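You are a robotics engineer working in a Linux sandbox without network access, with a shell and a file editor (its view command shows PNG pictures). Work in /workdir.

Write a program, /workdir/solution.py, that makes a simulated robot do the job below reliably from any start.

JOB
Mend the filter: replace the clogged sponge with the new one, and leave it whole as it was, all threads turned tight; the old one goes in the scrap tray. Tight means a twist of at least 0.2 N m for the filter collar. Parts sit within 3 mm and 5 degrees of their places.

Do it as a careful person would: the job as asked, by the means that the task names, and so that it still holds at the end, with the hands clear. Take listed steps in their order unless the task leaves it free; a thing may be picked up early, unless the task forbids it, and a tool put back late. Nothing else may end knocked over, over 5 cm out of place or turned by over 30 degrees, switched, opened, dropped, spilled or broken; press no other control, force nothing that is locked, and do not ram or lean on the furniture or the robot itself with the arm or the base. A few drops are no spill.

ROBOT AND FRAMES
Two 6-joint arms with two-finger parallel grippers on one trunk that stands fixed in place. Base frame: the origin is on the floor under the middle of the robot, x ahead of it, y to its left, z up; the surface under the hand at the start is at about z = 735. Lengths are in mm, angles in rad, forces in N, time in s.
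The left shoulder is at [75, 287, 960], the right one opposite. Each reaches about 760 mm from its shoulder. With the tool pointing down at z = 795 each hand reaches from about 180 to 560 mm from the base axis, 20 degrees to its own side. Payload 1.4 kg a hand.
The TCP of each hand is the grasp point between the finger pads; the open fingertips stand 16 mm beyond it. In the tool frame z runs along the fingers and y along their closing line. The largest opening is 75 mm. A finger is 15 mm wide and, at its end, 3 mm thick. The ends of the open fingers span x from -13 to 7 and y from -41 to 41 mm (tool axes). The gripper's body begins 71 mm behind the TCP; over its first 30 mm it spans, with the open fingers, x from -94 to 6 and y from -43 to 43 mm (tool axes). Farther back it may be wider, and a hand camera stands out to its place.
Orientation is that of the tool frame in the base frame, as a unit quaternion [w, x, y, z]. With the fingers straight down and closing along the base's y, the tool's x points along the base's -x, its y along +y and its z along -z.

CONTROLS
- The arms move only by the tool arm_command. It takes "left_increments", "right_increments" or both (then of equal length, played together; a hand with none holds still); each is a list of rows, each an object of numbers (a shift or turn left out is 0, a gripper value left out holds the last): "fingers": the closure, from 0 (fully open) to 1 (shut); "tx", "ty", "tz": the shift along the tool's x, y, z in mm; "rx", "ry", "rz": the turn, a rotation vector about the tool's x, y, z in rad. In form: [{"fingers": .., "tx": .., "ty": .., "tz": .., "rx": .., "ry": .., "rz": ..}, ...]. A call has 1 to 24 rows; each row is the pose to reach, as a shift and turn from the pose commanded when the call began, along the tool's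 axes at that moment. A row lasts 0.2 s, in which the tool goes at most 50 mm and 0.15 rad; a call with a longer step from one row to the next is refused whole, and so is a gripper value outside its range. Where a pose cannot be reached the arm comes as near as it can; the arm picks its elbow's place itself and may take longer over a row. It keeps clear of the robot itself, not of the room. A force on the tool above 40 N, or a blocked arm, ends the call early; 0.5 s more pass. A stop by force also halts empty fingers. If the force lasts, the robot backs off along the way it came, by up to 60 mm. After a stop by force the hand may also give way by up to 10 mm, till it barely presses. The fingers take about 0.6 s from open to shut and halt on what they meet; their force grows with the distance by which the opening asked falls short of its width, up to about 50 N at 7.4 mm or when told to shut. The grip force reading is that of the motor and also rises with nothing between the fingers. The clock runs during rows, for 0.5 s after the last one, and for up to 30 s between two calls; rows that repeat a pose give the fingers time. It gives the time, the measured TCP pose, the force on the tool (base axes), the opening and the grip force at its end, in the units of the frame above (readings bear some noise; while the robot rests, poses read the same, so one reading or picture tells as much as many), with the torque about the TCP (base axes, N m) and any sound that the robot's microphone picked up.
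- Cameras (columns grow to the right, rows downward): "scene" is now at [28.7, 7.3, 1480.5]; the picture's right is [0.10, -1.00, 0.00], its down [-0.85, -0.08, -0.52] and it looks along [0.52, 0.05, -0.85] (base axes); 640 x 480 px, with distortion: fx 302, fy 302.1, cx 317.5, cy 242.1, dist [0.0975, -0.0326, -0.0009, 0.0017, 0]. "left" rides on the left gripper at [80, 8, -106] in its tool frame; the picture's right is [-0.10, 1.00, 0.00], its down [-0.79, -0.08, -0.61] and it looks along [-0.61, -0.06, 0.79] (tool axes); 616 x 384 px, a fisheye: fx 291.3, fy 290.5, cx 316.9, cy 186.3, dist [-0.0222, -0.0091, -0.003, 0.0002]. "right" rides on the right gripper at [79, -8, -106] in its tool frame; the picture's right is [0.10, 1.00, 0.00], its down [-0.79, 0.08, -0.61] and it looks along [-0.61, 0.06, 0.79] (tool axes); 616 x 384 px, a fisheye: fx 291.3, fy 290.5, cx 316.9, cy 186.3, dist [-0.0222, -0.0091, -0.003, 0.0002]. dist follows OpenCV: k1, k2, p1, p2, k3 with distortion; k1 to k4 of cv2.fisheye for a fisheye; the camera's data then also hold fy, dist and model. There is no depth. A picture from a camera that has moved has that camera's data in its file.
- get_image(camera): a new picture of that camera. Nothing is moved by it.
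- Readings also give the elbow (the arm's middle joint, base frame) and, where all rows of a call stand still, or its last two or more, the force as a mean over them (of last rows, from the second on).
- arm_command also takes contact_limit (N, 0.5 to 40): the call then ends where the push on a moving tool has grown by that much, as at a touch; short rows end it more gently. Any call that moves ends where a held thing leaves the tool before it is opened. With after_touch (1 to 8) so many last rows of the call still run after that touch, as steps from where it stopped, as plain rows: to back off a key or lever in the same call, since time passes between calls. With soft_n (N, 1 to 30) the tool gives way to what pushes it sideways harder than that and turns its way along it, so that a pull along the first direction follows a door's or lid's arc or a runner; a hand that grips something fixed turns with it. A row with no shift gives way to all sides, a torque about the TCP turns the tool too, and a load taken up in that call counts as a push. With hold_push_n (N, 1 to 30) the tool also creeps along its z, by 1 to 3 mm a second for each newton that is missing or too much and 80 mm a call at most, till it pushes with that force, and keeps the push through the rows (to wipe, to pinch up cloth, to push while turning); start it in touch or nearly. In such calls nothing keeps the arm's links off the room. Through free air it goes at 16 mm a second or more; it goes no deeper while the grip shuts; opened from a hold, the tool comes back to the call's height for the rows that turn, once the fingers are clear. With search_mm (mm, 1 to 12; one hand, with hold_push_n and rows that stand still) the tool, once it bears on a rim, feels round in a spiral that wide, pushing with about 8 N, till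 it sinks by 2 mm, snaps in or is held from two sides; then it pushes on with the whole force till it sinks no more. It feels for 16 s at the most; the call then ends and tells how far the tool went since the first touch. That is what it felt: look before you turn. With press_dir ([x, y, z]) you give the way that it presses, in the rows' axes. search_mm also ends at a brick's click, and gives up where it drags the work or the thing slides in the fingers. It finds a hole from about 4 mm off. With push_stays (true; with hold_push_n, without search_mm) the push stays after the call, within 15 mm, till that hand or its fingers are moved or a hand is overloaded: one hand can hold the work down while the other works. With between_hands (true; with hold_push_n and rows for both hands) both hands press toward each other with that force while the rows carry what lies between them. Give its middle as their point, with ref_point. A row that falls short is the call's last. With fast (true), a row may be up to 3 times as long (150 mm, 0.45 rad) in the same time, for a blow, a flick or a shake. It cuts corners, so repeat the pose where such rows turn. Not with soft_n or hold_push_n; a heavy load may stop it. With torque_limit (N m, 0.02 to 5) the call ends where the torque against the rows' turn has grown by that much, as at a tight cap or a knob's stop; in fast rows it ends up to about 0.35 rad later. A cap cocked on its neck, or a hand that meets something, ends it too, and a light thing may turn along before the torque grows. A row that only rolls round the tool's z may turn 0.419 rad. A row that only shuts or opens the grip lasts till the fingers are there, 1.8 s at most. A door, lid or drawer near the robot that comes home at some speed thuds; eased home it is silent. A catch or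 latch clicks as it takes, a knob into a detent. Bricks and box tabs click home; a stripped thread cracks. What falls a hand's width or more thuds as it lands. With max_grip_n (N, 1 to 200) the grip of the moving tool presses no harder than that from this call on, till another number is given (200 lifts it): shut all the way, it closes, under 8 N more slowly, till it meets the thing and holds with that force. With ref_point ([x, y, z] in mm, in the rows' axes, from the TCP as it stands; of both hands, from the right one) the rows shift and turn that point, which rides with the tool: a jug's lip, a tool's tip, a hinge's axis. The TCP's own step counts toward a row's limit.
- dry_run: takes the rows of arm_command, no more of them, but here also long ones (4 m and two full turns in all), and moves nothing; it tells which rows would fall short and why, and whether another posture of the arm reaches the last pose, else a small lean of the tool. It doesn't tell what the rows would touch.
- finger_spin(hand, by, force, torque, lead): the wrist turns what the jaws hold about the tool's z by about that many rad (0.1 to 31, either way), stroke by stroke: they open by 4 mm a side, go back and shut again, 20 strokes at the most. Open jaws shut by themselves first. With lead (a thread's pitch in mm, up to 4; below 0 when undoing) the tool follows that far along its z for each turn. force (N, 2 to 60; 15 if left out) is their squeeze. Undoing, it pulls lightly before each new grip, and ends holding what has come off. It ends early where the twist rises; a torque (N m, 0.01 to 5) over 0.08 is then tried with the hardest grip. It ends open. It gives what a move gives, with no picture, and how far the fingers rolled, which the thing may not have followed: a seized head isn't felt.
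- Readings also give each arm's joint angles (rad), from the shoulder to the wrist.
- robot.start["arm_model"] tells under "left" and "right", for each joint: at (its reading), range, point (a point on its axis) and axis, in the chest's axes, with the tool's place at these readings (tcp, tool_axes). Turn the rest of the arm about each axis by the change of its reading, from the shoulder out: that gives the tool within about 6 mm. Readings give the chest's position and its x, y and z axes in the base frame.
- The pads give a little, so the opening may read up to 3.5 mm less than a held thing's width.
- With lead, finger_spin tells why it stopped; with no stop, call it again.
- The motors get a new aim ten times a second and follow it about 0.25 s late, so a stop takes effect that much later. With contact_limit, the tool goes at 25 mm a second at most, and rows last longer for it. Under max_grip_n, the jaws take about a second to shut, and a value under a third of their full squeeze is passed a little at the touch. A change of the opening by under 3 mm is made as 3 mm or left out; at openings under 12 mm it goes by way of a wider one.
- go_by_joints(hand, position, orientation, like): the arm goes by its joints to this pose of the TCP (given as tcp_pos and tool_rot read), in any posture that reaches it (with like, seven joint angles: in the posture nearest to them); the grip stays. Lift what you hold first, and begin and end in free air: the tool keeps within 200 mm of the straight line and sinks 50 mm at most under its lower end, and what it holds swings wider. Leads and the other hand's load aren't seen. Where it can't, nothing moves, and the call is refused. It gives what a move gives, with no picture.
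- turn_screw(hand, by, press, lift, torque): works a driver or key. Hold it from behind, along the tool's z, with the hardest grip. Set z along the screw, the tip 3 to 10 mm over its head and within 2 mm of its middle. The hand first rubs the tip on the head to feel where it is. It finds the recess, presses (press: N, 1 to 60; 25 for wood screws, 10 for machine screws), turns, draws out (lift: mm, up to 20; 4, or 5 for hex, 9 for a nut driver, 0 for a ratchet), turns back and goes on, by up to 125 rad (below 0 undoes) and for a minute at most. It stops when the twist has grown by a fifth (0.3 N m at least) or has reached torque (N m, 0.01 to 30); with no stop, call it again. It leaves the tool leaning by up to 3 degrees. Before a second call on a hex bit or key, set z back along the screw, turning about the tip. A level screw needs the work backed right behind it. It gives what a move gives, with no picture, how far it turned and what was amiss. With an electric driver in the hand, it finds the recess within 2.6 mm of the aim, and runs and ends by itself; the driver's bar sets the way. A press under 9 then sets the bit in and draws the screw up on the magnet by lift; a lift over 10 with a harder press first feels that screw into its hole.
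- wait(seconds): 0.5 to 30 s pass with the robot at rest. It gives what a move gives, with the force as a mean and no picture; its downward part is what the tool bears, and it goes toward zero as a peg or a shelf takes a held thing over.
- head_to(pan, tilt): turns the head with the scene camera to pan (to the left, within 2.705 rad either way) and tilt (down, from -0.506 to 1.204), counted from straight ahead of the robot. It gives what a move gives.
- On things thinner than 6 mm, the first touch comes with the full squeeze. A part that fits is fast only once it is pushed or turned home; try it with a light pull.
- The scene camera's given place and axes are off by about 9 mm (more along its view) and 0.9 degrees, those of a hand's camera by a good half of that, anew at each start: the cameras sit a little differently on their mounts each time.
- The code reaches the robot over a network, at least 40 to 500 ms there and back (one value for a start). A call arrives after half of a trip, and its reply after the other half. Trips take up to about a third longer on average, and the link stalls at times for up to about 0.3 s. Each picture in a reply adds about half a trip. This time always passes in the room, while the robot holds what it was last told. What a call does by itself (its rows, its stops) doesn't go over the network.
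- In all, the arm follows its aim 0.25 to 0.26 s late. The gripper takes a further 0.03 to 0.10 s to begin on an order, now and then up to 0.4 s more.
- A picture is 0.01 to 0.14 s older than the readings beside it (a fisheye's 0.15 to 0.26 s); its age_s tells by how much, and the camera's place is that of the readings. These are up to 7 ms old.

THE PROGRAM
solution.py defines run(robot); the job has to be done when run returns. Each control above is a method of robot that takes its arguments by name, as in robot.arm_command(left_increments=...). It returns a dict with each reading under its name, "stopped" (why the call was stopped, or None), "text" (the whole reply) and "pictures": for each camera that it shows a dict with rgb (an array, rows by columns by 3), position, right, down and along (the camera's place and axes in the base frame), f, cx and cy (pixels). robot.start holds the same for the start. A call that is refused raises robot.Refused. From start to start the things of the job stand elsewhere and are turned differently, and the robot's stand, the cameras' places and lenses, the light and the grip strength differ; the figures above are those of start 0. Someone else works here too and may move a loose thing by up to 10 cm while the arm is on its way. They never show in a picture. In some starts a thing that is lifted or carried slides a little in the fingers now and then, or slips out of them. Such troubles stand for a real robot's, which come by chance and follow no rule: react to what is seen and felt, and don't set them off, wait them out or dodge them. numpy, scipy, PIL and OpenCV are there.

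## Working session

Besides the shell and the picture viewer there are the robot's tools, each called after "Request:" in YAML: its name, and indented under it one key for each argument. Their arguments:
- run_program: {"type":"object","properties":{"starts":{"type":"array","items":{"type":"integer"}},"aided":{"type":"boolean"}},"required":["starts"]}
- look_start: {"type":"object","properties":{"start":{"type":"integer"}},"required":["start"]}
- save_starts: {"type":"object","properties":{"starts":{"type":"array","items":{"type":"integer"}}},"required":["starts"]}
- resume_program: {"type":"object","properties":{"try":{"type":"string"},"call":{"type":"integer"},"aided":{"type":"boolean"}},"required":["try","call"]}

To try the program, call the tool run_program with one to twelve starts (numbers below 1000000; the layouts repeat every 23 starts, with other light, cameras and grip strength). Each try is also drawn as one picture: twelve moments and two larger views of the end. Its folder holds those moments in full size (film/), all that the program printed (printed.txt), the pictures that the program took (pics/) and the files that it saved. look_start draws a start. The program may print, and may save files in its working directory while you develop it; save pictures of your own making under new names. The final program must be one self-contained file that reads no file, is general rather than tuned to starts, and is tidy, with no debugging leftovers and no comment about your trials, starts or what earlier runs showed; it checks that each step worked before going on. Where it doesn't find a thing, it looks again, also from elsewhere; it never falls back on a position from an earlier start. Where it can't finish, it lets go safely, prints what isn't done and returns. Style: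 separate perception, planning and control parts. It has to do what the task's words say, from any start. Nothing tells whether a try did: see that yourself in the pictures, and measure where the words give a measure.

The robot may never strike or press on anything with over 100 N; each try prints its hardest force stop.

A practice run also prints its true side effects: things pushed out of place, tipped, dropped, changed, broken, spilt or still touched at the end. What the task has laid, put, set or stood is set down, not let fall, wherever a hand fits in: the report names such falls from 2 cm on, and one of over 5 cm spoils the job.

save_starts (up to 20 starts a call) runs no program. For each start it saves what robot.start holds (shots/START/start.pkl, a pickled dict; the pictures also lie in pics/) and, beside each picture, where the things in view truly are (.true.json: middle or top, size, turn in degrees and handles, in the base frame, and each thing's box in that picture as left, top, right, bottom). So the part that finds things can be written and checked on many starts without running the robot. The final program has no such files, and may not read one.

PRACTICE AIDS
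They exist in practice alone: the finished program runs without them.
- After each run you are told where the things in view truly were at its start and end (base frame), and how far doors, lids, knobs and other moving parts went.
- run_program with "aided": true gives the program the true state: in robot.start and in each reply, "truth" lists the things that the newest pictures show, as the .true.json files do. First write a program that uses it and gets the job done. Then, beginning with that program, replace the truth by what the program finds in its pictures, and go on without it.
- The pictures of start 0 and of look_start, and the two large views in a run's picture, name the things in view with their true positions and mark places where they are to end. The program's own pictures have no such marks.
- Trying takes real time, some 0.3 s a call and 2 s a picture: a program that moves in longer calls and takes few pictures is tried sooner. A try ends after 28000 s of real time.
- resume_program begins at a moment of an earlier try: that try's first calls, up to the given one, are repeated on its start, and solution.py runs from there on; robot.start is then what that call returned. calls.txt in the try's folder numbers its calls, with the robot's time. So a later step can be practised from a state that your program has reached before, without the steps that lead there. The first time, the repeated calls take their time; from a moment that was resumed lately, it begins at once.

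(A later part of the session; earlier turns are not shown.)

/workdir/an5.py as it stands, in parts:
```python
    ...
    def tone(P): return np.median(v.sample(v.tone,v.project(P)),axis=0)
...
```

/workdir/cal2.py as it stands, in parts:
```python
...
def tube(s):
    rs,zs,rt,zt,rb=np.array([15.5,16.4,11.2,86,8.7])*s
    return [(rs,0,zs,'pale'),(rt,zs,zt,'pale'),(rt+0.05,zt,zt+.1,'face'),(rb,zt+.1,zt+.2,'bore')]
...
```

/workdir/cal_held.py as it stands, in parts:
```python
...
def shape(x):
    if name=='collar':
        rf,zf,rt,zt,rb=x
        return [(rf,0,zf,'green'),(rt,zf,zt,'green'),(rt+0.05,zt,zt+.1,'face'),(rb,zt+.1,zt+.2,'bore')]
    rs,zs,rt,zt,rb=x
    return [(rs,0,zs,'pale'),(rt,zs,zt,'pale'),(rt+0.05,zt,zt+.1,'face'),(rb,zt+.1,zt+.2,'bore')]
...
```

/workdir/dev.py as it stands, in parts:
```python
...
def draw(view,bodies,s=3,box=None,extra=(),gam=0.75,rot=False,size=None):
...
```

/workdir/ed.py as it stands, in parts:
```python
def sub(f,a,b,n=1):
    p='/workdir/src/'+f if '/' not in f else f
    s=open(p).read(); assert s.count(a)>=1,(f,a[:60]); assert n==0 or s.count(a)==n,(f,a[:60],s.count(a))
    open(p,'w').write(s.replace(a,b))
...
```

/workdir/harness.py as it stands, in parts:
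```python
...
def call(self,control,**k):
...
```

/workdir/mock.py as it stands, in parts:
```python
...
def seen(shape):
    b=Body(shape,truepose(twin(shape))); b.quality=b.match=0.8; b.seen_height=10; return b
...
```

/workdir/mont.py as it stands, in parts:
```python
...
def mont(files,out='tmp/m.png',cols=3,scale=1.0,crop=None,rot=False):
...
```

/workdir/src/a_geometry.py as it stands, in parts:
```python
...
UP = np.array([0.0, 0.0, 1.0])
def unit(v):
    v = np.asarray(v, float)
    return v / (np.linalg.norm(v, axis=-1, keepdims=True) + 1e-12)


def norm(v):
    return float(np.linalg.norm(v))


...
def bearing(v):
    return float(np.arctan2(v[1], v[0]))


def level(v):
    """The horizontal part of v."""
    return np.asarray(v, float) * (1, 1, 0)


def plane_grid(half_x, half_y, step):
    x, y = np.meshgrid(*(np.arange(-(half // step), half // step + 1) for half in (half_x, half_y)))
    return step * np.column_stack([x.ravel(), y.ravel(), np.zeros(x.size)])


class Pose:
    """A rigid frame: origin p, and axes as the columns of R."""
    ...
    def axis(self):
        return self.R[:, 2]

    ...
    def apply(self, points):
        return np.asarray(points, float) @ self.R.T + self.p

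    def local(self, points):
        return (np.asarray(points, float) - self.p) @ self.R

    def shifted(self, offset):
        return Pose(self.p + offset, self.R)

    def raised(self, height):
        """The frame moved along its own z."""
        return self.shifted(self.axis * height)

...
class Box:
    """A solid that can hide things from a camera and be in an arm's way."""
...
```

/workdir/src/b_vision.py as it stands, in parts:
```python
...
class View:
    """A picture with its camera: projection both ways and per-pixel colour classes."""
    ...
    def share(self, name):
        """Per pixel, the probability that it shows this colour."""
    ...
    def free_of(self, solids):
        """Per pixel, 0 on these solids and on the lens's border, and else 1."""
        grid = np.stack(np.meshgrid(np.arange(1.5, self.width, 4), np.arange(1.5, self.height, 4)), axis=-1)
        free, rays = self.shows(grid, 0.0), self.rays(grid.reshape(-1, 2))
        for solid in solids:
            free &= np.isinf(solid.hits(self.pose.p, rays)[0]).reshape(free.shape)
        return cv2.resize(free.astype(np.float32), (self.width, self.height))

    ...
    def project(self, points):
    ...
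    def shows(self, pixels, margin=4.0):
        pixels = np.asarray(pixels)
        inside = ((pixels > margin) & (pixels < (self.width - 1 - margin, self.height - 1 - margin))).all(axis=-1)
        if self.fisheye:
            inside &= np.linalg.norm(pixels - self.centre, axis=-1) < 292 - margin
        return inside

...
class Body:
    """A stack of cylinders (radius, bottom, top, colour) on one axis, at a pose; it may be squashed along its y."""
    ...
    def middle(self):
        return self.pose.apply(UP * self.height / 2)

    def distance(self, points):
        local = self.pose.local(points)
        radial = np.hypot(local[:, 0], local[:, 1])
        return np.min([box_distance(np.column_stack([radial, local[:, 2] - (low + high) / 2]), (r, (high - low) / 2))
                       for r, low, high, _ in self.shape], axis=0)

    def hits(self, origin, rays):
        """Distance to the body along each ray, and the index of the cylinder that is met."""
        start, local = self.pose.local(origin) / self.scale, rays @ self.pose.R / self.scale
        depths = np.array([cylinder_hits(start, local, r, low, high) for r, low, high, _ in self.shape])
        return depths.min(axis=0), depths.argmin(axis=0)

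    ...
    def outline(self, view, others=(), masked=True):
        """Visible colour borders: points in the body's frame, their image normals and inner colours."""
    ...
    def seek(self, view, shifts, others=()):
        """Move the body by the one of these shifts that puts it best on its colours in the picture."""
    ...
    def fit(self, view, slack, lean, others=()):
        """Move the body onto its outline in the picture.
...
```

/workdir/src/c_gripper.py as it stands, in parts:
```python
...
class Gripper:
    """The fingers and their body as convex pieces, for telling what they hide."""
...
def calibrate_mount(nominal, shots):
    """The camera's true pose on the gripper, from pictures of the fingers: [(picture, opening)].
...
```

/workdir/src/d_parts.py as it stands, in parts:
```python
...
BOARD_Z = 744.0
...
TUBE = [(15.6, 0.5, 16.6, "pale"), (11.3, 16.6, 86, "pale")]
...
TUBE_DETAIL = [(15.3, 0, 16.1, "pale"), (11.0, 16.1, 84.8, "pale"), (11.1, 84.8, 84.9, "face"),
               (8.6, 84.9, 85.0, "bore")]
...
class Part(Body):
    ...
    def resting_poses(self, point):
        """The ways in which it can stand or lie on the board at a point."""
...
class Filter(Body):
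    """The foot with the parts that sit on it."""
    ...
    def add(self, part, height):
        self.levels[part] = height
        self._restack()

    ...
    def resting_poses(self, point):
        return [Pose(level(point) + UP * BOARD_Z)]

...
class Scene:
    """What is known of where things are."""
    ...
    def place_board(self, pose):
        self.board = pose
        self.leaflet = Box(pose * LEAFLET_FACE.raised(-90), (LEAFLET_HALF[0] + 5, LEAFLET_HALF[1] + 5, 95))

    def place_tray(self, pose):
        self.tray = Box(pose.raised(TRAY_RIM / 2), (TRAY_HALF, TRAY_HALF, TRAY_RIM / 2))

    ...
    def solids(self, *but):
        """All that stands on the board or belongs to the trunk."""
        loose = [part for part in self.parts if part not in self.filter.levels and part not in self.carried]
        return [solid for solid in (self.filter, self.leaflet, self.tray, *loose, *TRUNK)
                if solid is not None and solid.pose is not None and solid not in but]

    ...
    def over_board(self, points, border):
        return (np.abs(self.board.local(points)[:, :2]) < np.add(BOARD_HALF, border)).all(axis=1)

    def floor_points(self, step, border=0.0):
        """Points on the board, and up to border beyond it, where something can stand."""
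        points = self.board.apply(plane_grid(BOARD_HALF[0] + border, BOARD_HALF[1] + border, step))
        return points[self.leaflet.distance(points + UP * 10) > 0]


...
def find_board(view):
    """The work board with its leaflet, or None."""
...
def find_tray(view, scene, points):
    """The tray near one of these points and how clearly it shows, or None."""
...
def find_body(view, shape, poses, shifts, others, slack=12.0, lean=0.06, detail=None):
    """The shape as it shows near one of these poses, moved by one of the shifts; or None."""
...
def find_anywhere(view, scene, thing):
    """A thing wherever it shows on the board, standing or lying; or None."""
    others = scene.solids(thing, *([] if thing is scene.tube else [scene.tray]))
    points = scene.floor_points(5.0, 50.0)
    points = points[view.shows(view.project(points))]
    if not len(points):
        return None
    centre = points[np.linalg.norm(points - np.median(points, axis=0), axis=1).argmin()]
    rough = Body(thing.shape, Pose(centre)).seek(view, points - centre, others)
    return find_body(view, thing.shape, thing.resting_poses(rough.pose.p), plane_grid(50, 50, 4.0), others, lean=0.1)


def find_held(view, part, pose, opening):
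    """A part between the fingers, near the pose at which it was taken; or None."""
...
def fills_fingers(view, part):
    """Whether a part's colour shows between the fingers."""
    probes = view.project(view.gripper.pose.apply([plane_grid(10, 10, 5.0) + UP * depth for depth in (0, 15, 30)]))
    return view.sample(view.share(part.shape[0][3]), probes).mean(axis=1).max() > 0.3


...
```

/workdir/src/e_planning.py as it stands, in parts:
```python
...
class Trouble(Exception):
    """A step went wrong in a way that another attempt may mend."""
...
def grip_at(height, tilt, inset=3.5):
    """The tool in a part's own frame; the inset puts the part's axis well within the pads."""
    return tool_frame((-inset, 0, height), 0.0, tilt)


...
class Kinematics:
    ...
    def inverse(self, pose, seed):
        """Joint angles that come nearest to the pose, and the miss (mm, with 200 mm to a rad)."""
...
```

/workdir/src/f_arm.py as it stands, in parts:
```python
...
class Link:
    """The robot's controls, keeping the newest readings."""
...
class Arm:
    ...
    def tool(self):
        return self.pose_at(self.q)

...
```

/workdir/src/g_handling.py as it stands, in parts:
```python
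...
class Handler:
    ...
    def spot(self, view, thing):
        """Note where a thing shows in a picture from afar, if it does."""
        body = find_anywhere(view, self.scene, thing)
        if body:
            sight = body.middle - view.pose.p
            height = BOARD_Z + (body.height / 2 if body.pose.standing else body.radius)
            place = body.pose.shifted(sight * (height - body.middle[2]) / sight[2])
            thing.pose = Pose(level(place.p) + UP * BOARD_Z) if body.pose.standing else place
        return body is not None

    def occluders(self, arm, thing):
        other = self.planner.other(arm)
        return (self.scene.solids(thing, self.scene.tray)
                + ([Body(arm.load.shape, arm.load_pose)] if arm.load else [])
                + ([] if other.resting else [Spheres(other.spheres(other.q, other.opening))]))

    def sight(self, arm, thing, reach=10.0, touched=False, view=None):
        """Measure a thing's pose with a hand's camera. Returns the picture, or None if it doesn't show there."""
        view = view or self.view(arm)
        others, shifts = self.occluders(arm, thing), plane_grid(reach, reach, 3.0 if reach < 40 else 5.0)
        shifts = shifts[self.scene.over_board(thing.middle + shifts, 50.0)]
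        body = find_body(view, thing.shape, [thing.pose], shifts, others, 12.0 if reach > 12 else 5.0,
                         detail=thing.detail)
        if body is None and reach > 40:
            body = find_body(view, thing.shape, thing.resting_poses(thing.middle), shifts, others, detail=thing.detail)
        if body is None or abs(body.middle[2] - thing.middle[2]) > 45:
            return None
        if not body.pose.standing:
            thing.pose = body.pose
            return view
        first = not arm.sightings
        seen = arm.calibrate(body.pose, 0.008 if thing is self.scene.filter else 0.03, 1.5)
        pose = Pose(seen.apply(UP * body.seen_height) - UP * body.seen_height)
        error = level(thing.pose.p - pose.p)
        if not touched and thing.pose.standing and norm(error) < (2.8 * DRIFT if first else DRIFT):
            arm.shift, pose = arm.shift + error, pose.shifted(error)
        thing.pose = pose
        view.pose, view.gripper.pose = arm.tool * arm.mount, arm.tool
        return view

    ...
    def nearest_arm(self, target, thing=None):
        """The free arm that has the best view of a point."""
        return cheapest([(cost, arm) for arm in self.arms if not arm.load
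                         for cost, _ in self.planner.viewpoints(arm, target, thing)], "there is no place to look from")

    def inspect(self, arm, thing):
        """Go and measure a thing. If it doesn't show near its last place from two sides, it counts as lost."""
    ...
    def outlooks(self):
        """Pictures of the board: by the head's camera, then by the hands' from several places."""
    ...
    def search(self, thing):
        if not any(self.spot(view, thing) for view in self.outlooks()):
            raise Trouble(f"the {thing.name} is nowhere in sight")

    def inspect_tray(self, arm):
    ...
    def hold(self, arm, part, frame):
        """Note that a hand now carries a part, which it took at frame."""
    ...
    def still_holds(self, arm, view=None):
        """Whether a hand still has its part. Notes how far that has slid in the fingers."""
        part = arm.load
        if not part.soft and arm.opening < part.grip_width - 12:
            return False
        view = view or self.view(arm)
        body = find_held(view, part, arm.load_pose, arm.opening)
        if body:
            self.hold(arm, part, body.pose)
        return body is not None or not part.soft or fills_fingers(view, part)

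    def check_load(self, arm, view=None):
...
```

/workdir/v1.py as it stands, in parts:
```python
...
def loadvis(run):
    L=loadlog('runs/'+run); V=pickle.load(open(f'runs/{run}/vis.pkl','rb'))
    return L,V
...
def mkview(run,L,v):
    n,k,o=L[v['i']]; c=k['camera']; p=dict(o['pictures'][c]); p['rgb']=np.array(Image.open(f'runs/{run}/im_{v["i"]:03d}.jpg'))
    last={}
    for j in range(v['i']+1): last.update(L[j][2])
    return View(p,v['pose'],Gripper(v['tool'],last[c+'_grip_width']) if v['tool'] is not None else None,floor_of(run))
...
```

```bash
cd /workdir && cat > t_ghost.py <<'E'
from v1 import *
import json
from PIL import Image
def pic(path):
    d=json.load(open(path+'.json')); d['rgb']=np.array(Image.open(path+'.png').convert('RGB')); return d
P='runs/029_start163/pics/'
sc=Scene(); sc.place_board(find_board(View(pic(P+'006_scene'))))
print(sc.board.p, bearing(sc.board.R[:,0]))
v=View(pic(P+'007_scene'),floor=sc.floor_points(10.))
b=find_anywhere(v,sc,sc.filter); sc.filter.pose=Pose(level(b.pose.p)+UP*744); print(b.pose.p)
sc.place_tray(find_tray(v,sc,sc.floor_points(10.))[0])
sc.filter=Filter((sc.new_sponge,sc.collar)); sc.filter.pose=Pose(level(b.pose.p)+UP*744)
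sc.old_sponge.pose=Pose(level(sc.tray.pose.p)+UP*748)
ims=[]
for n in ('395_scene','397_left'):
    v=View(pic(P+n),floor=sc.floor_points(10.)); thing=sc.tube
    others = sc.solids(thing)
    points = sc.floor_points(5.0, 50.0)
    points = points[v.shows(v.project(points))]
    centre = points[np.linalg.norm(points - np.median(points, axis=0), axis=1).argmin()]
    rough = Body(thing.shape, Pose(centre)).seek(v, points - centre, others)
    print(n,rough.pose.p,rough.match)
    b=find_anywhere(v,sc,sc.tube); print(b and (b.pose.p,b.pose.axis,b.match,b.quality))
    im=v.rgb.astype(np.uint8).copy()
    for p in v.project(rough.pose.apply(rough.outline(v,masked=False)[0])): cv2.circle(im,tuple(p.astype(int)),1,(255,0,0))
    fr=v.free_of([sc.leaflet])
    ims+=[im,np.dstack([v.share('pale')*255,v.share('pale')*255,np.maximum(v.share('pale'),0.4*(1-fr))*255]).astype(np.uint8)]
    if n=='395_scene':
        px=v.project(np.array([[274,146,757.]]))[0].astype(int); print(px, v.tone[px[1]-3:px[1]+4,px[0]])
mont(ims,cols=2)
E
./py t_ghost.py
```

```text
[507. -54. 744.] -0.03580645161290195
[326.32 -85.37 747.44]
395_scene [452.23  93.05 744.  ] 0.5294797373215994
None
[236 293] [[ 0.15 -0.28 -0.12]
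 [ 0.11 -0.22 -0.09]
 [ 0.04 -0.15  0.02]
 [-0.01 -0.11  0.13]
 [-0.03 -0.08  0.2 ]
 [-0.05 -0.08  0.2 ]
 [-0.07 -0.08  0.17]]
397_left [614.63 157.28 744.  ] 0.3965700555356028
(array([667.13, 150.8 , 769.03]), array([-0.99,  0.07, -0.13]), 0.6008768848118221, 0.7196116163925688)
```

View /workdir/tmp/m.png

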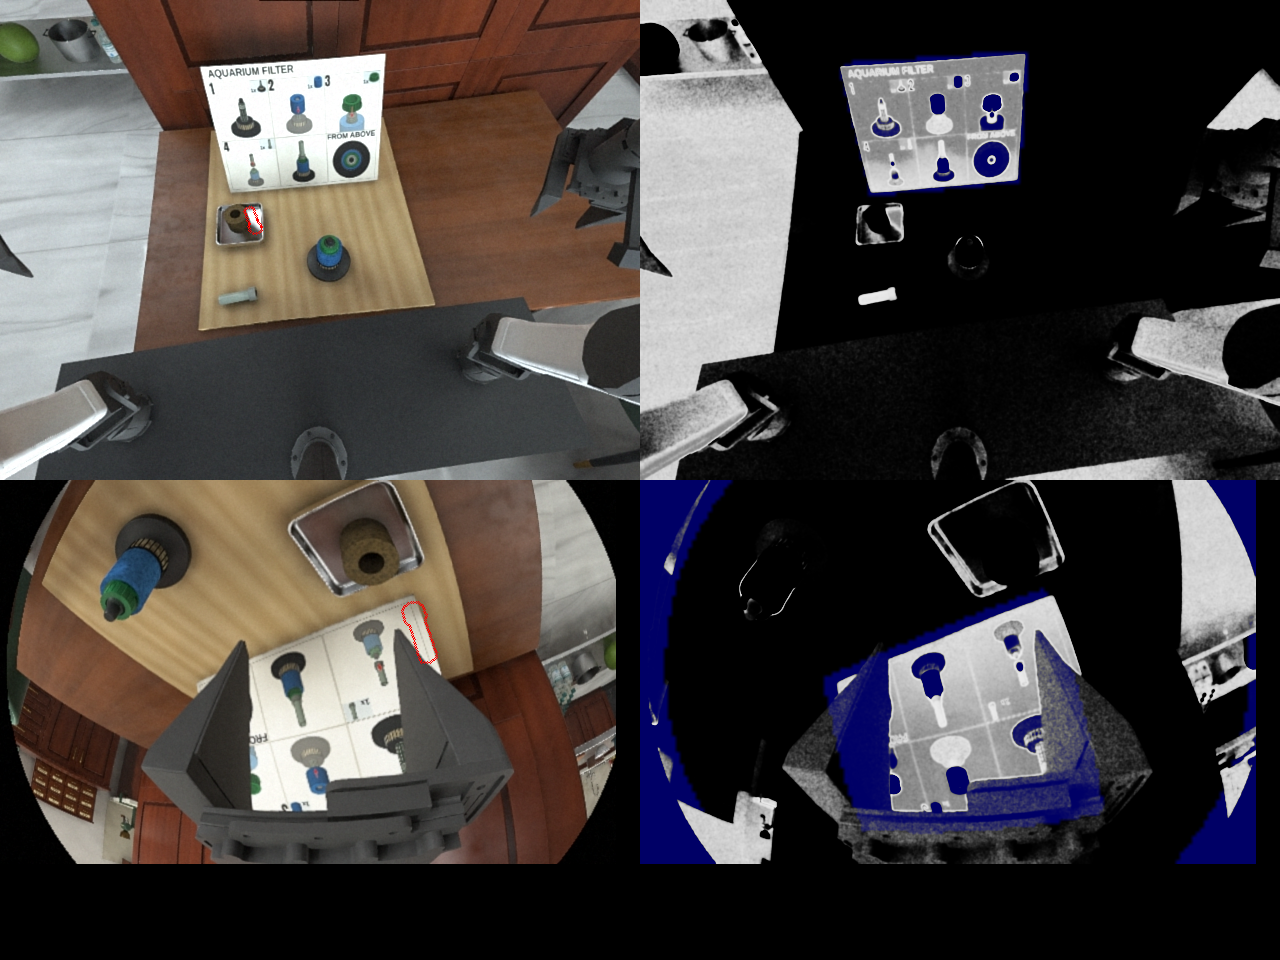

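```bash
cd /workdir && cat dev.py | head -50; cat src/c_gripper.py | sed -n 1,95p; cat > t_slide.py <<'E'
from v1 import *
import json
from PIL import Image
def pic(path):
    d=json.load(open(path+'.json')); d['rgb']=np.array(Image.open(path+'.png').convert('RGB')); return d
P='runs/029_start163/pics/'
st=pickle.load(open('shots/2/start.pkl','rb'))
class R: start=st
L=Link(R); arm=L.arms[1]
shots=[(pic(P+n),75.) for n in ('000_right','014_right','063_right')]
mount,found=calibrate_mount(arm.nominal_mount,shots); print(found)
sc=Scene(); ims=[]
pose0=None
for n in ('049_right','053_right'):
    p=pic(P+n); cam=Pose(p['position'],np.column_stack([p['right'],p['down'],p['along']])); tool=cam*arm.nominal_mount.inverse()
    v=View(p,tool*mount,Gripper(tool,21.))
    tilt=np.arccos(-tool.axis[2]); 
    pose=tool*(pose0 or grip_at(72,0.18).inverse())
    b=find_held(v,sc.tube,pose,21.)
    print(n,tool.p,tilt,b and (b.quality,pose.inverse().apply(b.pose.p)))
    if b and not pose0: pose0=tool.inverse()*b.pose
    bs=[b] if b else []
    for dz in range(0,45,4):
        c=Body(TUBE_DETAIL,pose.raised(-dz)).fit(v,2.,0.05).fit(v,2.,0.05); print('  ',dz,round(c.quality,2),pose.local(c.pose.p),c.pose.p,c.pose.axis)
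    ims.append(draw(v,bs or [Body(TUBE,pose)],size=300))
mont(ims,cols=2)
E
./py t_slide.py
```

```text
import glob,pickle,json,sys
import numpy as np
from PIL import Image, ImageDraw
from mont import mont
np.set_printoptions(precision=2,suppress=True,linewidth=200)
for f in sorted(glob.glob('/workdir/src/[a-y]_*.py')): exec(compile(open(f).read(),f,'exec'))
def draw(view,bodies,s=3,box=None,extra=(),gam=0.75,rot=False,size=None):
    px=[view.project(b.pose.apply(b.outline(view,[o for o in bodies if o is not b])[0])) for b in bodies]+[np.atleast_2d(e) for e in extra]
    A=np.vstack(px) if px else np.zeros((0,2))
    if box is None:
        if len(A)==0: box=(0,0,view.width,view.height)
        else:
            c=(A.min(0)+A.max(0))/2; h=(A.max(0)-A.min(0)).max()/2+12; box=tuple(int(v) for v in np.r_[c-h,c+h])
    if size: s=size/(box[2]-box[0])
    im=Image.fromarray((255*(view.rgb/255)**gam).astype('uint8')).crop(box); im=im.resize((int(im.width*s),int(im.height*s)),Image.BICUBIC)
    d=ImageDraw.Draw(im)
    for P,c in zip(px,['red','yellow','cyan','magenta']*5):
        for u,v in (P-box[:2]+0.5)*s: d.rectangle([u-.5,v-.5,u+.5,v+.5],fill=c)
    return np.array(im.rotate(180) if rot else im)
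def loadlog(d): return pickle.load(open(d+'/log.pkl','rb'))
def pics(log,cam=None):
    last={}
    for i,(n,k,o) in enumerate(log):
        last.update(o)
        for c,p in o.get('pictures',{}).items():
            if cam is None or c in cam: yield i,c,p,dict(last)
def truth(o): return {t['name']:t for t in o.get('truth',[])}
def shot(s):
    d=pickle.load(open(f'shots/{s}/start.pkl','rb')); T={}
    for c in ['scene','left','right']:
        for t in json.load(open(f'shots/{s}/pics/000_{c}.true.json'))['things']: T[t['name']]=t
    return d,T
def toolpose(o,h):
    q=o[h+'_tool_rot']; return Pose(o[h+'_tcp_pos'],Rotation.from_quat([*q[1:],q[0]]).as_matrix())
def nominal(h):
    s=1 if h=='left' else -1
    R=np.array([[-0.0976*s,0.9952,0],[-0.7873,-0.0772*s,-0.6117],[-0.6088,-0.0597*s,0.7911]]).T
    return Pose([79.5,8*s,-105.9],Rotation.from_matrix(R).as_matrix())
def campose(p): return Pose(p['position'],Rotation.from_matrix(np.column_stack([p['right'],p['down'],p['along']])).as_matrix())


# =============================================================================
# Perception: the gripper as its own camera sees it
# =============================================================================

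FULL_OPENING = 75.0
TIP_REACH = 16.0  # the fingertips stand this far beyond the TCP
# Outline of a finger from its camera, in tool axes with y from the pad: outer edge, tip, back edge.
FINGER_OUTLINE = np.array([(6, 18.2, -37.5), (6, 7.1, -11), (6, 2.4, 16), (6, 0, 16), (-8, 0, 16), (-33.8, 0, -21.5)])
FINGER_PIECES = (
    [(x, y, z) for z, back, thick in ((17, -9, 3.4), (-11, -28, 8.2)) for x in (7, back) for y in (-0.7, thick)],
    [(x, y, z) for z, back, thick in ((-11, -28, 8.2), (-45, -52, 23), (-66, -70, 26))
     for x in (7, back) for y in (-0.7, thick)],
)
GRIPPER_BODY = [(x, y, z) for x in (-94, 7) for y in (-43, 43) for z in (-110, -58)]


class Gripper:
    """The fingers and their body as convex pieces, for telling what they hide."""

    def __init__(self, tool, opening):
        self.pose = tool
        pieces = [(np.array(piece, float) + (0, opening / 2, 0)) * (1, side, 1)
                  for piece in FINGER_PIECES for side in (-1, 1)]
        self.planes = [ConvexHull(piece).equations for piece in pieces + [GRIPPER_BODY]]

    def hits(self, origin, rays):
        start, local = self.pose.local(origin), rays @ self.pose.R
        depth = np.full(len(rays), np.inf)
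        for planes in self.planes:
            speed = local @ planes[:, :3].T
            speed[np.abs(speed) < 1e-9] = 1e-9
            t = -(planes[:, :3] @ start + planes[:, 3]) / speed
            enter = np.where(speed < 0, t, -np.inf).max(axis=1)
            leave = np.where(speed > 0, t, np.inf).min(axis=1)
            depth = np.minimum(depth, np.where((enter <= leave) & (enter > 0), enter, np.inf))
        return depth, None


def finger_outline(opening):
    """Points on the outline of both fingers, with tangents that run the same way round each."""
    shares = (np.linspace(0.05, 0.9, 10), np.linspace(0.1, 0.9, 10), (0.4, 0.5, 0.6), (0.3, 0.5, 0.7),
              np.linspace(0.1, 1.0, 12))
    points, tangents = [], []
    for side in (-1, 1):
        corners = (FINGER_OUTLINE + (0, opening / 2, 0)) * (1, side, 1)
        for start, end, along in list(zip(corners, corners[1:], shares))[:5 if opening > 40 else 3]:
            points += [start + share * (end - start) for share in along]
            tangents += [side * unit(end - start)] * len(along)
    return np.array(points), np.array(tangents)


def calibrate_mount(nominal, shots):
    """The camera's true pose on the gripper, from pictures of the fingers: [(picture, opening)].

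    Returns the pose and the share of the fingers' outline that was found.
    """
    views = [(View(picture, nominal), *finger_outline(opening)) for picture, opening in shots]

    def mount(error):
        return Pose(nominal.p + error[:3], turn(error[3:] / 200) @ nominal.R)

    def project(error):
        for view, _, _ in views:
            view.pose = mount(error)
        return [view.project(points) for view, points, _ in views]

    def evidence(error, reach):
        found = []
        for (view, points, tangents), pixels in zip(views, project(error)):
            normals = unit(view.project(points + 0.1 * tangents) - pixels)[:, ::-1] * (-1, 1)
            found.append(Edges(view, pixels, normals, np.full(len(points), "dark"), reach))
        return found

    steps = np.arange(-13.5, 13.6, 1.5)
    grid = np.stack(np.meshgrid(steps, steps, steps), axis=-1).reshape(-1, 3)
    score = np.mean([edges.match(view.project(points[None] - grid[:, None]), 2.0)[1].mean(axis=1)
                     for edges, (view, points, _) in zip(evidence(np.zeros(6), 34), views)], axis=0)
    error = np.r_[grid[np.argmax(score - 0.0003 * (grid ** 2).sum(axis=1))], 0, 0, 0]
    stiffness = np.diag(np.array([4.0, 4.0, 4.0, 1.1, 1.1, 1.1]) ** -2)
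    for blur in (2.5, 2.0, 1.5, 1.2, 1.0, 1.0):
        found = evidence(error, 7)
        miss, belief = map(np.concatenate, zip(*[edges.match(edges.pixels, blur) for edges in found]))
        jacobian = np.column_stack([
            np.concatenate([((pixels - edges.pixels) * edges.normals).sum(axis=1) / 0.1
                            for pixels, edges in zip(project(error + 0.1 * e), found)]) for e in np.eye(6)])
        weighted = jacobian.T * belief
        error += np.linalg.solve(weighted @ jacobian + stiffness, weighted @ miss - stiffness @ error)
    return mount(error), float(belief.mean())
0.7980057983426893
049_right [345.03 -75.81 964.32] 0.29241317411052586 (0.7607455192421216, array([-2.77,  0.88,  0.71]))
   0 0.76 [-2.77  0.88  0.71] [350.01 -68.7  893.56] [-0.05 -0.06  1.  ]
   4 0.76 [-2.72  0.89  0.62] [350.03 -68.64 893.47] [-0.05 -0.06  1.  ]
   8 0.62 [-2.23  1.04  0.08] [350.17 -68.09 892.99] [-0.06 -0.1   0.99]
   12 0.49 [  3.17   1.77 -10.71] [352.88 -62.1  882.85] [-0.11 -0.19  0.98]
   16 0.48 [  5.67   3.11 -15.77] [353.26 -58.85 878.06] [-0.09 -0.16  0.98]
   20 0.48 [  6.09   3.25 -16.65] [353.4  -58.34 877.23] [-0.09 -0.15  0.98]
   24 0.48 [  6.93   3.68 -18.44] [353.55 -57.24 875.54] [-0.07 -0.14  0.99]
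   28 0.24 [ -1.64  -2.47 -28.26] [355.69 -66.83 864.99] [-0.12 -0.06  0.99]
   32 0.23 [ -2.8   -8.55 -31.42] [360.74 -70.46 861.89] [-0.17 -0.01  0.98]
   36 0.22 [ -1.95  -8.61 -33.39] [361.34 -69.59 860.02] [-0.18 -0.04  0.98]
   40 0.2 [  0.43  -7.77 -38.61] [362.11 -66.66 855.08] [-0.18 -0.07  0.98]
   44 0.2 [ -0.26  -9.76 -41.09] [363.72 -67.99 852.59] [-0.19 -0.04  0.98]
053_right [273.5   53.08 848.62] 0.20457441806218224 None
   0 0.24 [-2.56  5.    3.43] [267.13  56.65 781.05] [0.16 0.02 0.99]
   4 0.3 [-8.83  0.63 -3.46] [267.5   49.08 774.1 ] [0.09 0.05 0.99]
   8 0.37 [-12.41  -1.13  -5.9 ] [267.14  45.11 771.65] [0.09 0.13 0.99]
   12 0.49 [ -7.82  -0.93 -15.3 ] [268.93  49.23 762.2 ] [0.04 0.04 1.  ]
   16 0.49 [ -7.24  -0.84 -17.09] [269.08  49.78 760.4 ] [0.05 0.05 1.  ]
   20 0.49 [ -7.02  -0.81 -17.74] [269.13  49.99 759.75] [0.05 0.05 1.  ]
   24 0.49 [ -6.79  -0.76 -18.51] [269.18  50.23 758.98] [0.05 0.06 1.  ]
   28 0.52 [ -4.52  -0.56 -23.01] [269.98  52.31 754.46] [ 0.03 -0.    1.  ]
   32 0.68 [ -2.07  -0.31 -34.38] [270.58  54.62 743.07] [ 0.01 -0.03  1.  ]
   36 0.68 [ -1.39  -0.24 -34.58] [270.86  55.24 742.86] [ 0.01 -0.04  1.  ]
   40 0.68 [ -1.25  -0.22 -34.83] [270.9   55.37 742.62] [ 0.01 -0.04  1.  ]
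   44 0.67 [ -0.84  -0.17 -35.19] [271.05  55.75 742.25] [ 0.01 -0.04  1.  ]
```

View /workdir/tmp/m.png

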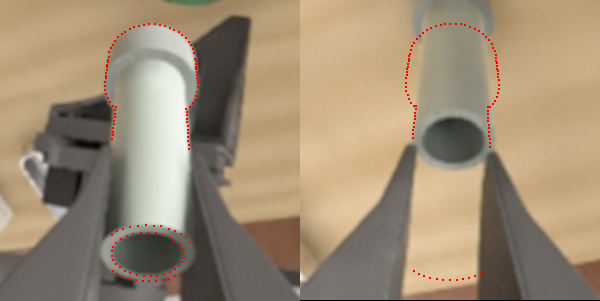

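```bash
cd /workdir && cat ed.py && cp -r src old/src_run029 && cat > tmp/e.py <<'E'
from ed import *
sub('src/b_vision.py','''        return self.pose.apply(UP * self.height / 2)

''','''        return self.pose.apply(UP * self.height / 2)

    @property
    def footing(self):
        """The point under its middle on which it rests, whether it stands or lies."""
        return self.middle - UP * (self.height / 2 if self.pose.standing else self.radius)

''')
sub('src/d_parts.py','''    def floor_points(self, step, border=0.0):''','''    def on_leaflet(self, eye, points):
        """Whether the lines of sight to these points end on the leaflet, whose drawings look like the parts."""
        rays = unit(points - eye)
        return eye[2] + rays[:, 2] * Box(self.leaflet.pose, self.leaflet.half + 8).hits(eye, rays)[0] > BOARD_Z

    def could_be_real(self, eye, body):
        return abs(body.footing[2] - BOARD_Z) < 45 and not self.on_leaflet(eye, body.footing[None])[0]

    def floor_points(self, step, border=0.0):''')
sub('src/d_parts.py','''    points = points[view.shows(view.project(points))]
    if not len(points):
        return None
    centre = points[np.linalg.norm(points - np.median(points, axis=0), axis=1).argmin()]
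    rough = Body(thing.shape, Pose(centre)).seek(view, points - centre, others)
    return find_body(view, thing.shape, thing.resting_poses(rough.pose.p), plane_grid(50, 50, 4.0), others, lean=0.1)
''','''    points = points[view.shows(view.project(points)) & ~scene.on_leaflet(view.pose.p, points)]
    if not len(points):
        return None
    centre = points[np.linalg.norm(points - np.median(points, axis=0), axis=1).argmin()]
    rough = max((Body(thing.shape, pose).seek(view, points - centre, others) for pose in thing.resting_poses(centre)),
                key=lambda body: body.match)
    body = find_body(view, thing.shape, thing.resting_poses(rough.footing), plane_grid(50, 50, 4.0), others, lean=0.1)
    return body if body and scene.could_be_real(view.pose.p, body) else None
''')
sub('src/g_handling.py','''            height = BOARD_Z + (body.height / 2 if body.pose.standing else body.radius)
            place = body.pose.shifted(sight * (height - body.middle[2]) / sight[2])
''','''            place = body.pose.shifted(sight * (BOARD_Z - body.footing[2]) / sight[2])
''')
sub('src/g_handling.py','''        view = view or self.view(arm)
        others, shifts = self.occluders(arm, thing), plane_grid(reach, reach, 3.0 if reach < 40 else 5.0)
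        shifts = shifts[self.scene.over_board(thing.middle + shifts, 50.0)]
''','''        scene, view = self.scene, view or self.view(arm)
        others, shifts = self.occluders(arm, thing), plane_grid(reach, reach, 3.0 if reach < 40 else 5.0)
        places = thing.footing + shifts
        shifts = shifts[scene.over_board(places, 50.0) & ~scene.on_leaflet(view.pose.p, places)]
''')
sub('src/g_handling.py','''        if body is None or abs(body.middle[2] - thing.middle[2]) > 45:
''','''        if body is None or not scene.could_be_real(view.pose.p, body):
''')
sub('src/g_handling.py','0.008 if thing is self.scene.filter else','0.008 if thing is scene.filter else')
sub('src/g_handling.py','''        if not any(self.spot(view, thing) for view in self.outlooks()):
            raise Trouble(f"the {thing.name} is nowhere in sight")
''','''        """Look all over the board for a thing, till a close look bears out what was spotted from afar."""
        for view in self.outlooks():
            if self.spot(view, thing):
                with suppress(Trouble):
                    return self.inspect(self.nearest_arm(thing.middle, thing), thing)
                thing.pose = None
        raise Trouble(f"the {thing.name} is nowhere in sight")
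''')
sub('src/g_handling.py','''        part = arm.load
        if not part.soft and arm.opening < part.grip_width - 12:
            return False
        view = view or self.view(arm)
        body = find_held(view, part, arm.load_pose, arm.opening)
        if body:
            self.hold(arm, part, body.pose)
        return body is not None or not part.soft or fills_fingers(view, part)
''','''        part, view = arm.load, view or self.view(arm)
        body = find_held(view, part, arm.load_pose, arm.opening)
        if body:
            self.hold(arm, part, body.pose)
        if part.soft:
            return body is not None or fills_fingers(view, part)
        if body is None:
            self.link.call("wait", seconds=0.5)  # fingers that have just lost their part take a moment to shut
        return arm.opening > part.grip_width - 8
''')
E
./py tmp/e.py 2>&1 || PYTHONPATH=. ./py tmp/e.py; ./py lint.py; cat t_survey.py
```

```text
def sub(f,a,b,n=1):
    p='/workdir/src/'+f if '/' not in f else f
    s=open(p).read(); assert s.count(a)>=1,(f,a[:60]); assert n==0 or s.count(a)==n,(f,a[:60],s.count(a))
    open(p,'w').write(s.replace(a,b))
def cut(f,a,z,b):
    p='/workdir/src/'+f if '/' not in f else f
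    s=open(p).read(); i=s.index(a); j=s.index(z,i+1) if z else len(s)
    open(p,'w').write(s[:i]+b+s[j:])
unused const _
unused const _
unused const _
from dev import *
import time
done=set()
for d in sorted(glob.glob('runs/0[12]*'),reverse=True):
    try: L=loadlog(d); s=int(d.split('start')[1].split('_')[0])
    except Exception: continue
    i=next((i for i,(n,k,o) in enumerate(L) if n=='get_image' and k['camera']=='scene'),None)
    if s in done or i is None or i>8: continue
    try: p=dict(L[i][2]['pictures']['scene']); p['rgb']=np.array(Image.open(f'{d}/im_{i:03d}.jpg'))
    except Exception: continue
    done.add(s); T=truth(L[i][2]); t0=time.time(); b=find_board(View(p)); sc=Scene(); sc.place_board(b); v=View(p,floor=sc.floor_points(10.0))
    out=f'{s}'
    for th,n in ((sc.filter,'filter foot'),(sc.new_sponge,'new sponge')):
        body=find_anywhere(v,sc,th)
        if body: th.pose=body.pose
        out+=f' {n[0]} '+('%.0f'%norm(body.pose.p[:2]-T[n]['centre'][:2]) if body and n in T else f'{body is not None}/{n in T}')
    tr,c=find_tray(v,sc,sc.floor_points(10.0))
    out+=' tray '+('%.0f'%norm(tr.p[:2]-T['scrap tray']['centre'][:2]) if tr and 'scrap tray' in T else f'{tr is not None}/{"scrap tray" in T}')+' c%.2f'%c
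    print(out,'%.1fs'%(time.time()-t0),end=' || ' if len(done)%2 else '\n')
```

```bash
cd /workdir && sed -i 's/return arm.opening > part.grip_width - 8/return arm.opening > part.grip_width - 12/' src/g_handling.py && cat > t_ghost2.py <<'E'
from v1 import *
import time
from multiprocessing import Pool
def one(run):
    L,V=loadvis(run); out=[]
    sc=next(pickle.loads(v['args'])[0][0] for v in V if v['name']=='find_tray')
    n=0
    for v in V:
        if v['name']!='find_body' or v['tool'] is None: continue
        b=pickle.loads(v['out'])
        if b is None: continue
        n+=1
        if not sc.could_be_real(v['pose'].p,b): out.append(f"{run} {v['i']} {b.shape[0][3]} {b.footing} q{b.quality:.2f}")
    return n,out
if __name__=='__main__':
    runs=[d.split('/')[1] for d in sorted(glob.glob('runs/02[5-8]*')) if glob.glob(d+'/vis.pkl') and glob.glob(d+'/im_005.jpg')]
    with Pool(4) as p: R=p.map(one,runs)
    print(len(runs),sum(n for n,_ in R)); [print(l) for _,o in R for l in o]
E
nproc; ./py t_ghost2.py; ./py t_ghost.py; ./py t_survey.py 2>&1 | tail -40
```

```text
2
36 1997
025_start97 193 blue [ 181.41 -484.46  679.18] q0.42
025_start97 193 blue [ 181.41 -484.46  679.18] q0.42
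025_start97 209 blue [ 180.87 -478.36  689.89] q0.43
[507. -54. 744.] -0.03580645161290195
[326.32 -85.37 747.44]
395_scene [452.23  93.05 744.  ] 0.5294797373215994
(array([270.55, 101.58, 756.54]), array([-0.03,  1.  , -0.09]), 0.8289530917904062, 0.8491522353911211)
[236 293] [[ 0.15 -0.28 -0.12]
 [ 0.11 -0.22 -0.09]
 [ 0.04 -0.15  0.02]
 [-0.01 -0.11  0.13]
 [-0.03 -0.08  0.2 ]
 [-0.05 -0.08  0.2 ]
 [-0.07 -0.08  0.17]]
397_left [614.63 157.28 744.  ] 0.3965700555356028
(array([433.45, 183.5 , 752.48]), array([ 0.99,  0.06, -0.1 ]), 0.39549819787427504, 0.6155705923443444)
160 f True/False n True/False tray True/False c0.77 1.9s || 155 f True/False n True/False tray True/False c0.80 1.9s
154 f True/False n True/False tray True/False c0.81 1.8s || 153 f True/False n True/False tray True/False c0.81 1.8s
152 f True/False n True/False tray True/False c0.78 1.9s || 150 f True/False n True/False tray True/False c0.79 1.8s
148 f True/False n True/False tray True/False c0.81 1.8s || 147 f True/False n True/False tray True/False c0.77 1.8s
146 f True/False n True/False tray True/False c0.80 1.8s || 145 f True/False n True/False tray True/False c0.82 1.8s
142 f True/False n True/False tray True/False c0.81 1.8s || 140 f True/False n True/False tray True/False c0.81 1.8s
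136 f True/False n True/False tray True/False c0.81 1.9s || 134 f True/False n True/False tray True/False c0.79 1.8s
133 f True/False n True/False tray True/False c0.82 1.8s || 132 f True/False n True/False tray True/False c0.79 1.8s
128 f True/False n True/False tray True/False c0.78 1.8s || 126 f True/False n True/False tray True/False c0.65 1.8s
121 f True/False n True/False tray True/False c0.63 1.8s || 120 f True/False n False/False tray True/False c0.74 1.7s
118 f True/False n True/False tray True/False c0.83 1.8s || 117 f True/False n True/False tray True/False c0.80 1.9s
116 f True/False n True/False tray True/False c0.82 1.9s || 115 f True/False n True/False tray True/False c0.79 1.9s
99 f 6 n 7 tray 18 c0.85 1.9s || 98 f 6 n 10 tray 13 c0.63 1.8s
97 f 2 n False/True tray 5 c0.78 1.7s || 96 f 35 n 34 tray True/False c0.80 1.8s
114 f 7 n 8 tray True/False c0.80 1.8s || 113 f 15 n 10 tray 12 c0.85 1.8s
111 f 4 n 11 tray 5 c0.79 1.8s || 109 f 13 n 14 tray True/False c0.84 1.7s
107 f 13 n 15 tray 18 c0.83 1.7s || 105 f 12 n 6 tray True/False c0.75 1.8s
104 f 8 n 13 tray True/False c0.80 1.8s || 101 f 2 n 0 tray 4 c0.72 1.8s
90 f 18 n 24 tray 22 c0.80 1.9s || 89 f 12 n 14 tray 17 c0.81 1.9s
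87 f 6 n 9 tray True/False c0.82 1.8s || 85 f 16 n 18 tray True/False c0.82 1.9s
83 f 10 n 11 tray True/False c0.78 1.9s || 80 f 17 n 18 tray True/False c0.77 1.9s
79 f 1 n 1 tray True/False c0.79 1.8s || 77 f 9 n 9 tray 14 c0.77 1.9s
75 f 12 n 9 tray 7 c0.61 1.9s || 74 f 6 n False/True tray 11 c0.75 1.8s
72 f 13 n 14 tray 8 c0.84 1.9s || 70 f 17 n 12 tray 25 c0.70 1.9s
66 f 18 n 15 tray 17 c0.80 1.9s || 64 f 9 n 7 tray True/False c0.78 1.7s
60 f 22 n 20 tray True/False c0.79 1.8s || 57 f 16 n 19 tray True/False c0.76 1.8s
53 f 14 n 11 tray 13 c0.81 1.8s || 52 f 11 n 18 tray 6 c0.62 1.8s
51 f 5 n False/True tray 6 c0.77 1.8s || 48 f 27 n 39 tray True/False c0.74 1.8s
47 f 13 n 10 tray 26 c0.82 1.8s || 46 f 10 n 19 tray True/False c0.79 1.8s
6 f 9 n 1 tray 8 c0.63 1.8s || 2 f 16 n 11 tray True/False c0.77 1.8s
18 f 15 n 19 tray True/False c0.78 1.8s || 11 f 13 n 16 tray True/False c0.77 1.8s
1 f 6 n 9 tray 16 c0.70 1.9s || 0 f 12 n 11 tray True/False c0.80 1.8s
```

```bash
cd /workdir && cat > t_ghost3.py <<'E'
from v1 import *
import time
from multiprocessing import Pool
def one(run):
    L,V=loadvis(run); out=[]; seen=set()
    for v in V:
        if v['name'] not in('find_tray',) or v['i'] in seen: continue
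        seen.add(v['i']); sc=pickle.loads(v['args'])[0][0]; view=mkview(run,L,v)
        if sc.tray is None: sc.place_tray(pickle.loads(v['out'])[0])
        for name in ('tube','collar','new_sponge'):
            th=getattr(sc,name); on=th in sc.filter.levels
            b=find_anywhere(view,sc,th)
            if b is None: continue
            d=np.inf if on or th.pose is None else norm(level(b.middle-th.middle))
            q2=np.nan
            if v['tool'] is not None:
                c=find_body(view,th.shape,[b.pose],plane_grid(10,10,5.),sc.solids(th,sc.tray),detail=th.detail)
                q2=c.quality if c and sc.could_be_real(view.pose.p,c) else 0
            out.append((name,'hand' if v['tool'] is not None else 'head',d<45,b.match,b.quality,q2,float(sc.tray.distance(b.middle[None])[0]),run,v['i']))
    return out
if __name__=='__main__':
    runs=[d.split('/')[1] for d in sorted(glob.glob('runs/02[6-8]*')) if glob.glob(d+'/vis.pkl') and glob.glob(d+'/im_005.jpg')]
    with Pool(2) as p: R=sum(p.map(one,runs),[])
    for name in ('tube','collar','new_sponge'):
        for cam in ('head','hand'):
            for true in (True,False):
                A=np.array([r[3:7] for r in R if r[:3]==(name,cam,true)])
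                if len(A): print(name,cam,true,len(A),'match',np.percentile(A[:,0],[0,10,50,90,100]),'q',np.percentile(A[:,1],[0,50,100]),'q2',np.percentile(A[:,2],[0,10,50,90,100]),'tray',(A[:,3]<25).sum())
    for r in R:
        if not r[2] and r[6]>25: print(r[0],r[1],np.array(r[3:7]),r[7:])
E
time ./py t_ghost3.py
```

```text
tube head False 9 match [0.42 0.43 0.46 0.52 0.53] q [0.43 0.45 0.5 ] q2 [nan nan nan nan nan] tray 8
tube hand True 24 match [0.49 0.58 0.66 0.73 0.78] q [0.59 0.76 0.83] q2 [0.54 0.63 0.75 0.81 0.83] tray 0
tube hand False 18 match [0.27 0.35 0.57 0.7  0.71] q [0.43 0.66 0.75] q2 [0.   0.   0.46 0.67 0.69] tray 9
collar hand True 22 match [0.68 0.87 0.89 0.92 0.93] q [0.43 0.84 0.87] q2 [0.5  0.69 0.8  0.84 0.84] tray 0
new_sponge head True 23 match [0.76 0.82 0.9  0.92 0.93] q [0.88 0.89 0.89] q2 [nan nan nan nan nan] tray 0
new_sponge hand True 43 match [0.68 0.88 0.92 0.95 0.95] q [0.6  0.88 0.89] q2 [0.63 0.88 0.88 0.88 0.89] tray 0
tube hand [  0.62   0.55   0.48 270.82] ('027_start117', 157)
tube head [  0.53   0.48    nan 251.88] ('027_start120', 6)
tube hand [ 0.59  0.63  0.51 40.83] ('027_start120', 147)
tube hand [  0.66   0.65   0.68 295.84] ('027_start128', 125)
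tube hand [  0.69   0.66   0.67 315.58] ('027_start128', 149)
tube hand [  0.53   0.57   0.   270.8 ] ('027_start133', 138)
tube hand [  0.66   0.59   0.56 279.73] ('027_start133', 159)
tube hand [  0.71   0.73   0.61 331.87] ('028_start145', 122)
tube hand [  0.71   0.75   0.69 330.96] ('028_start145', 144)
tube hand [ 0.36  0.48  0.   33.63] ('028_start153', 143)
real	2m7.455s
user	4m3.848s
sys	0m0.499s
```

```bash
cd /workdir && cat > t_ghost4.py <<'E'
from v1 import *
ims=[]
for run,i in [('027_start117',157),('027_start120',6),('027_start120',147),('027_start128',125),('027_start133',159),('028_start145',122)]:
    L,V=loadvis(run); v=next(v for v in V if v['name']=='find_tray' and v['i']==i)
    sc=pickle.loads(v['args'])[0][0]; view=mkview(run,L,v)
    if sc.tray is None: sc.place_tray(pickle.loads(v['out'])[0])
    b=find_anywhere(view,sc,sc.tube); print(run,b.middle,b.pose.axis,sc.tube.pose and sc.tube.middle, sc.board.local(b.middle))
    im=view.rgb.astype(np.uint8).copy()
    for p in view.project(b.pose.apply(b.outline(view)[0])): cv2.circle(im,tuple(p.astype(int)),1,(255,0,0))
    ims.append(im[:384])
mont(ims,cols=3,scale=0.7)
E
./py t_ghost4.py
```

```text
027_start117 [ 575.81 -201.75  756.66] [ 0.02  1.   -0.04] [273.01  47.31 788.48] [  49.99 -140.5    12.66]
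027_start120 [235.67  57.88 760.47] [-0.69 -0.72 -0.08] None [-358.31  173.06   16.47]
027_start120 [ 409.53 -141.21  806.83] [-0.16 -0.04  0.99] [329.21 -46.17 786.83] [-94.79 152.53  62.83]
027_start128 [ 369.6  -248.09  745.84] [-0.01  0.99 -0.16] [ 365.69 -195.72  786.91] [-180.97 -171.87    1.84]
027_start133 [ 683.67 -121.97  757.4 ] [-0.31  0.95 -0.02] [409.27 231.27 787.01] [  46.75 -157.22   13.4 ]
028_start145 [ 269.14 -175.5   756.13] [ 0.04  0.99 -0.12] [ 263.54 -105.38  789.47] [-234.87 -194.69   12.13]
```

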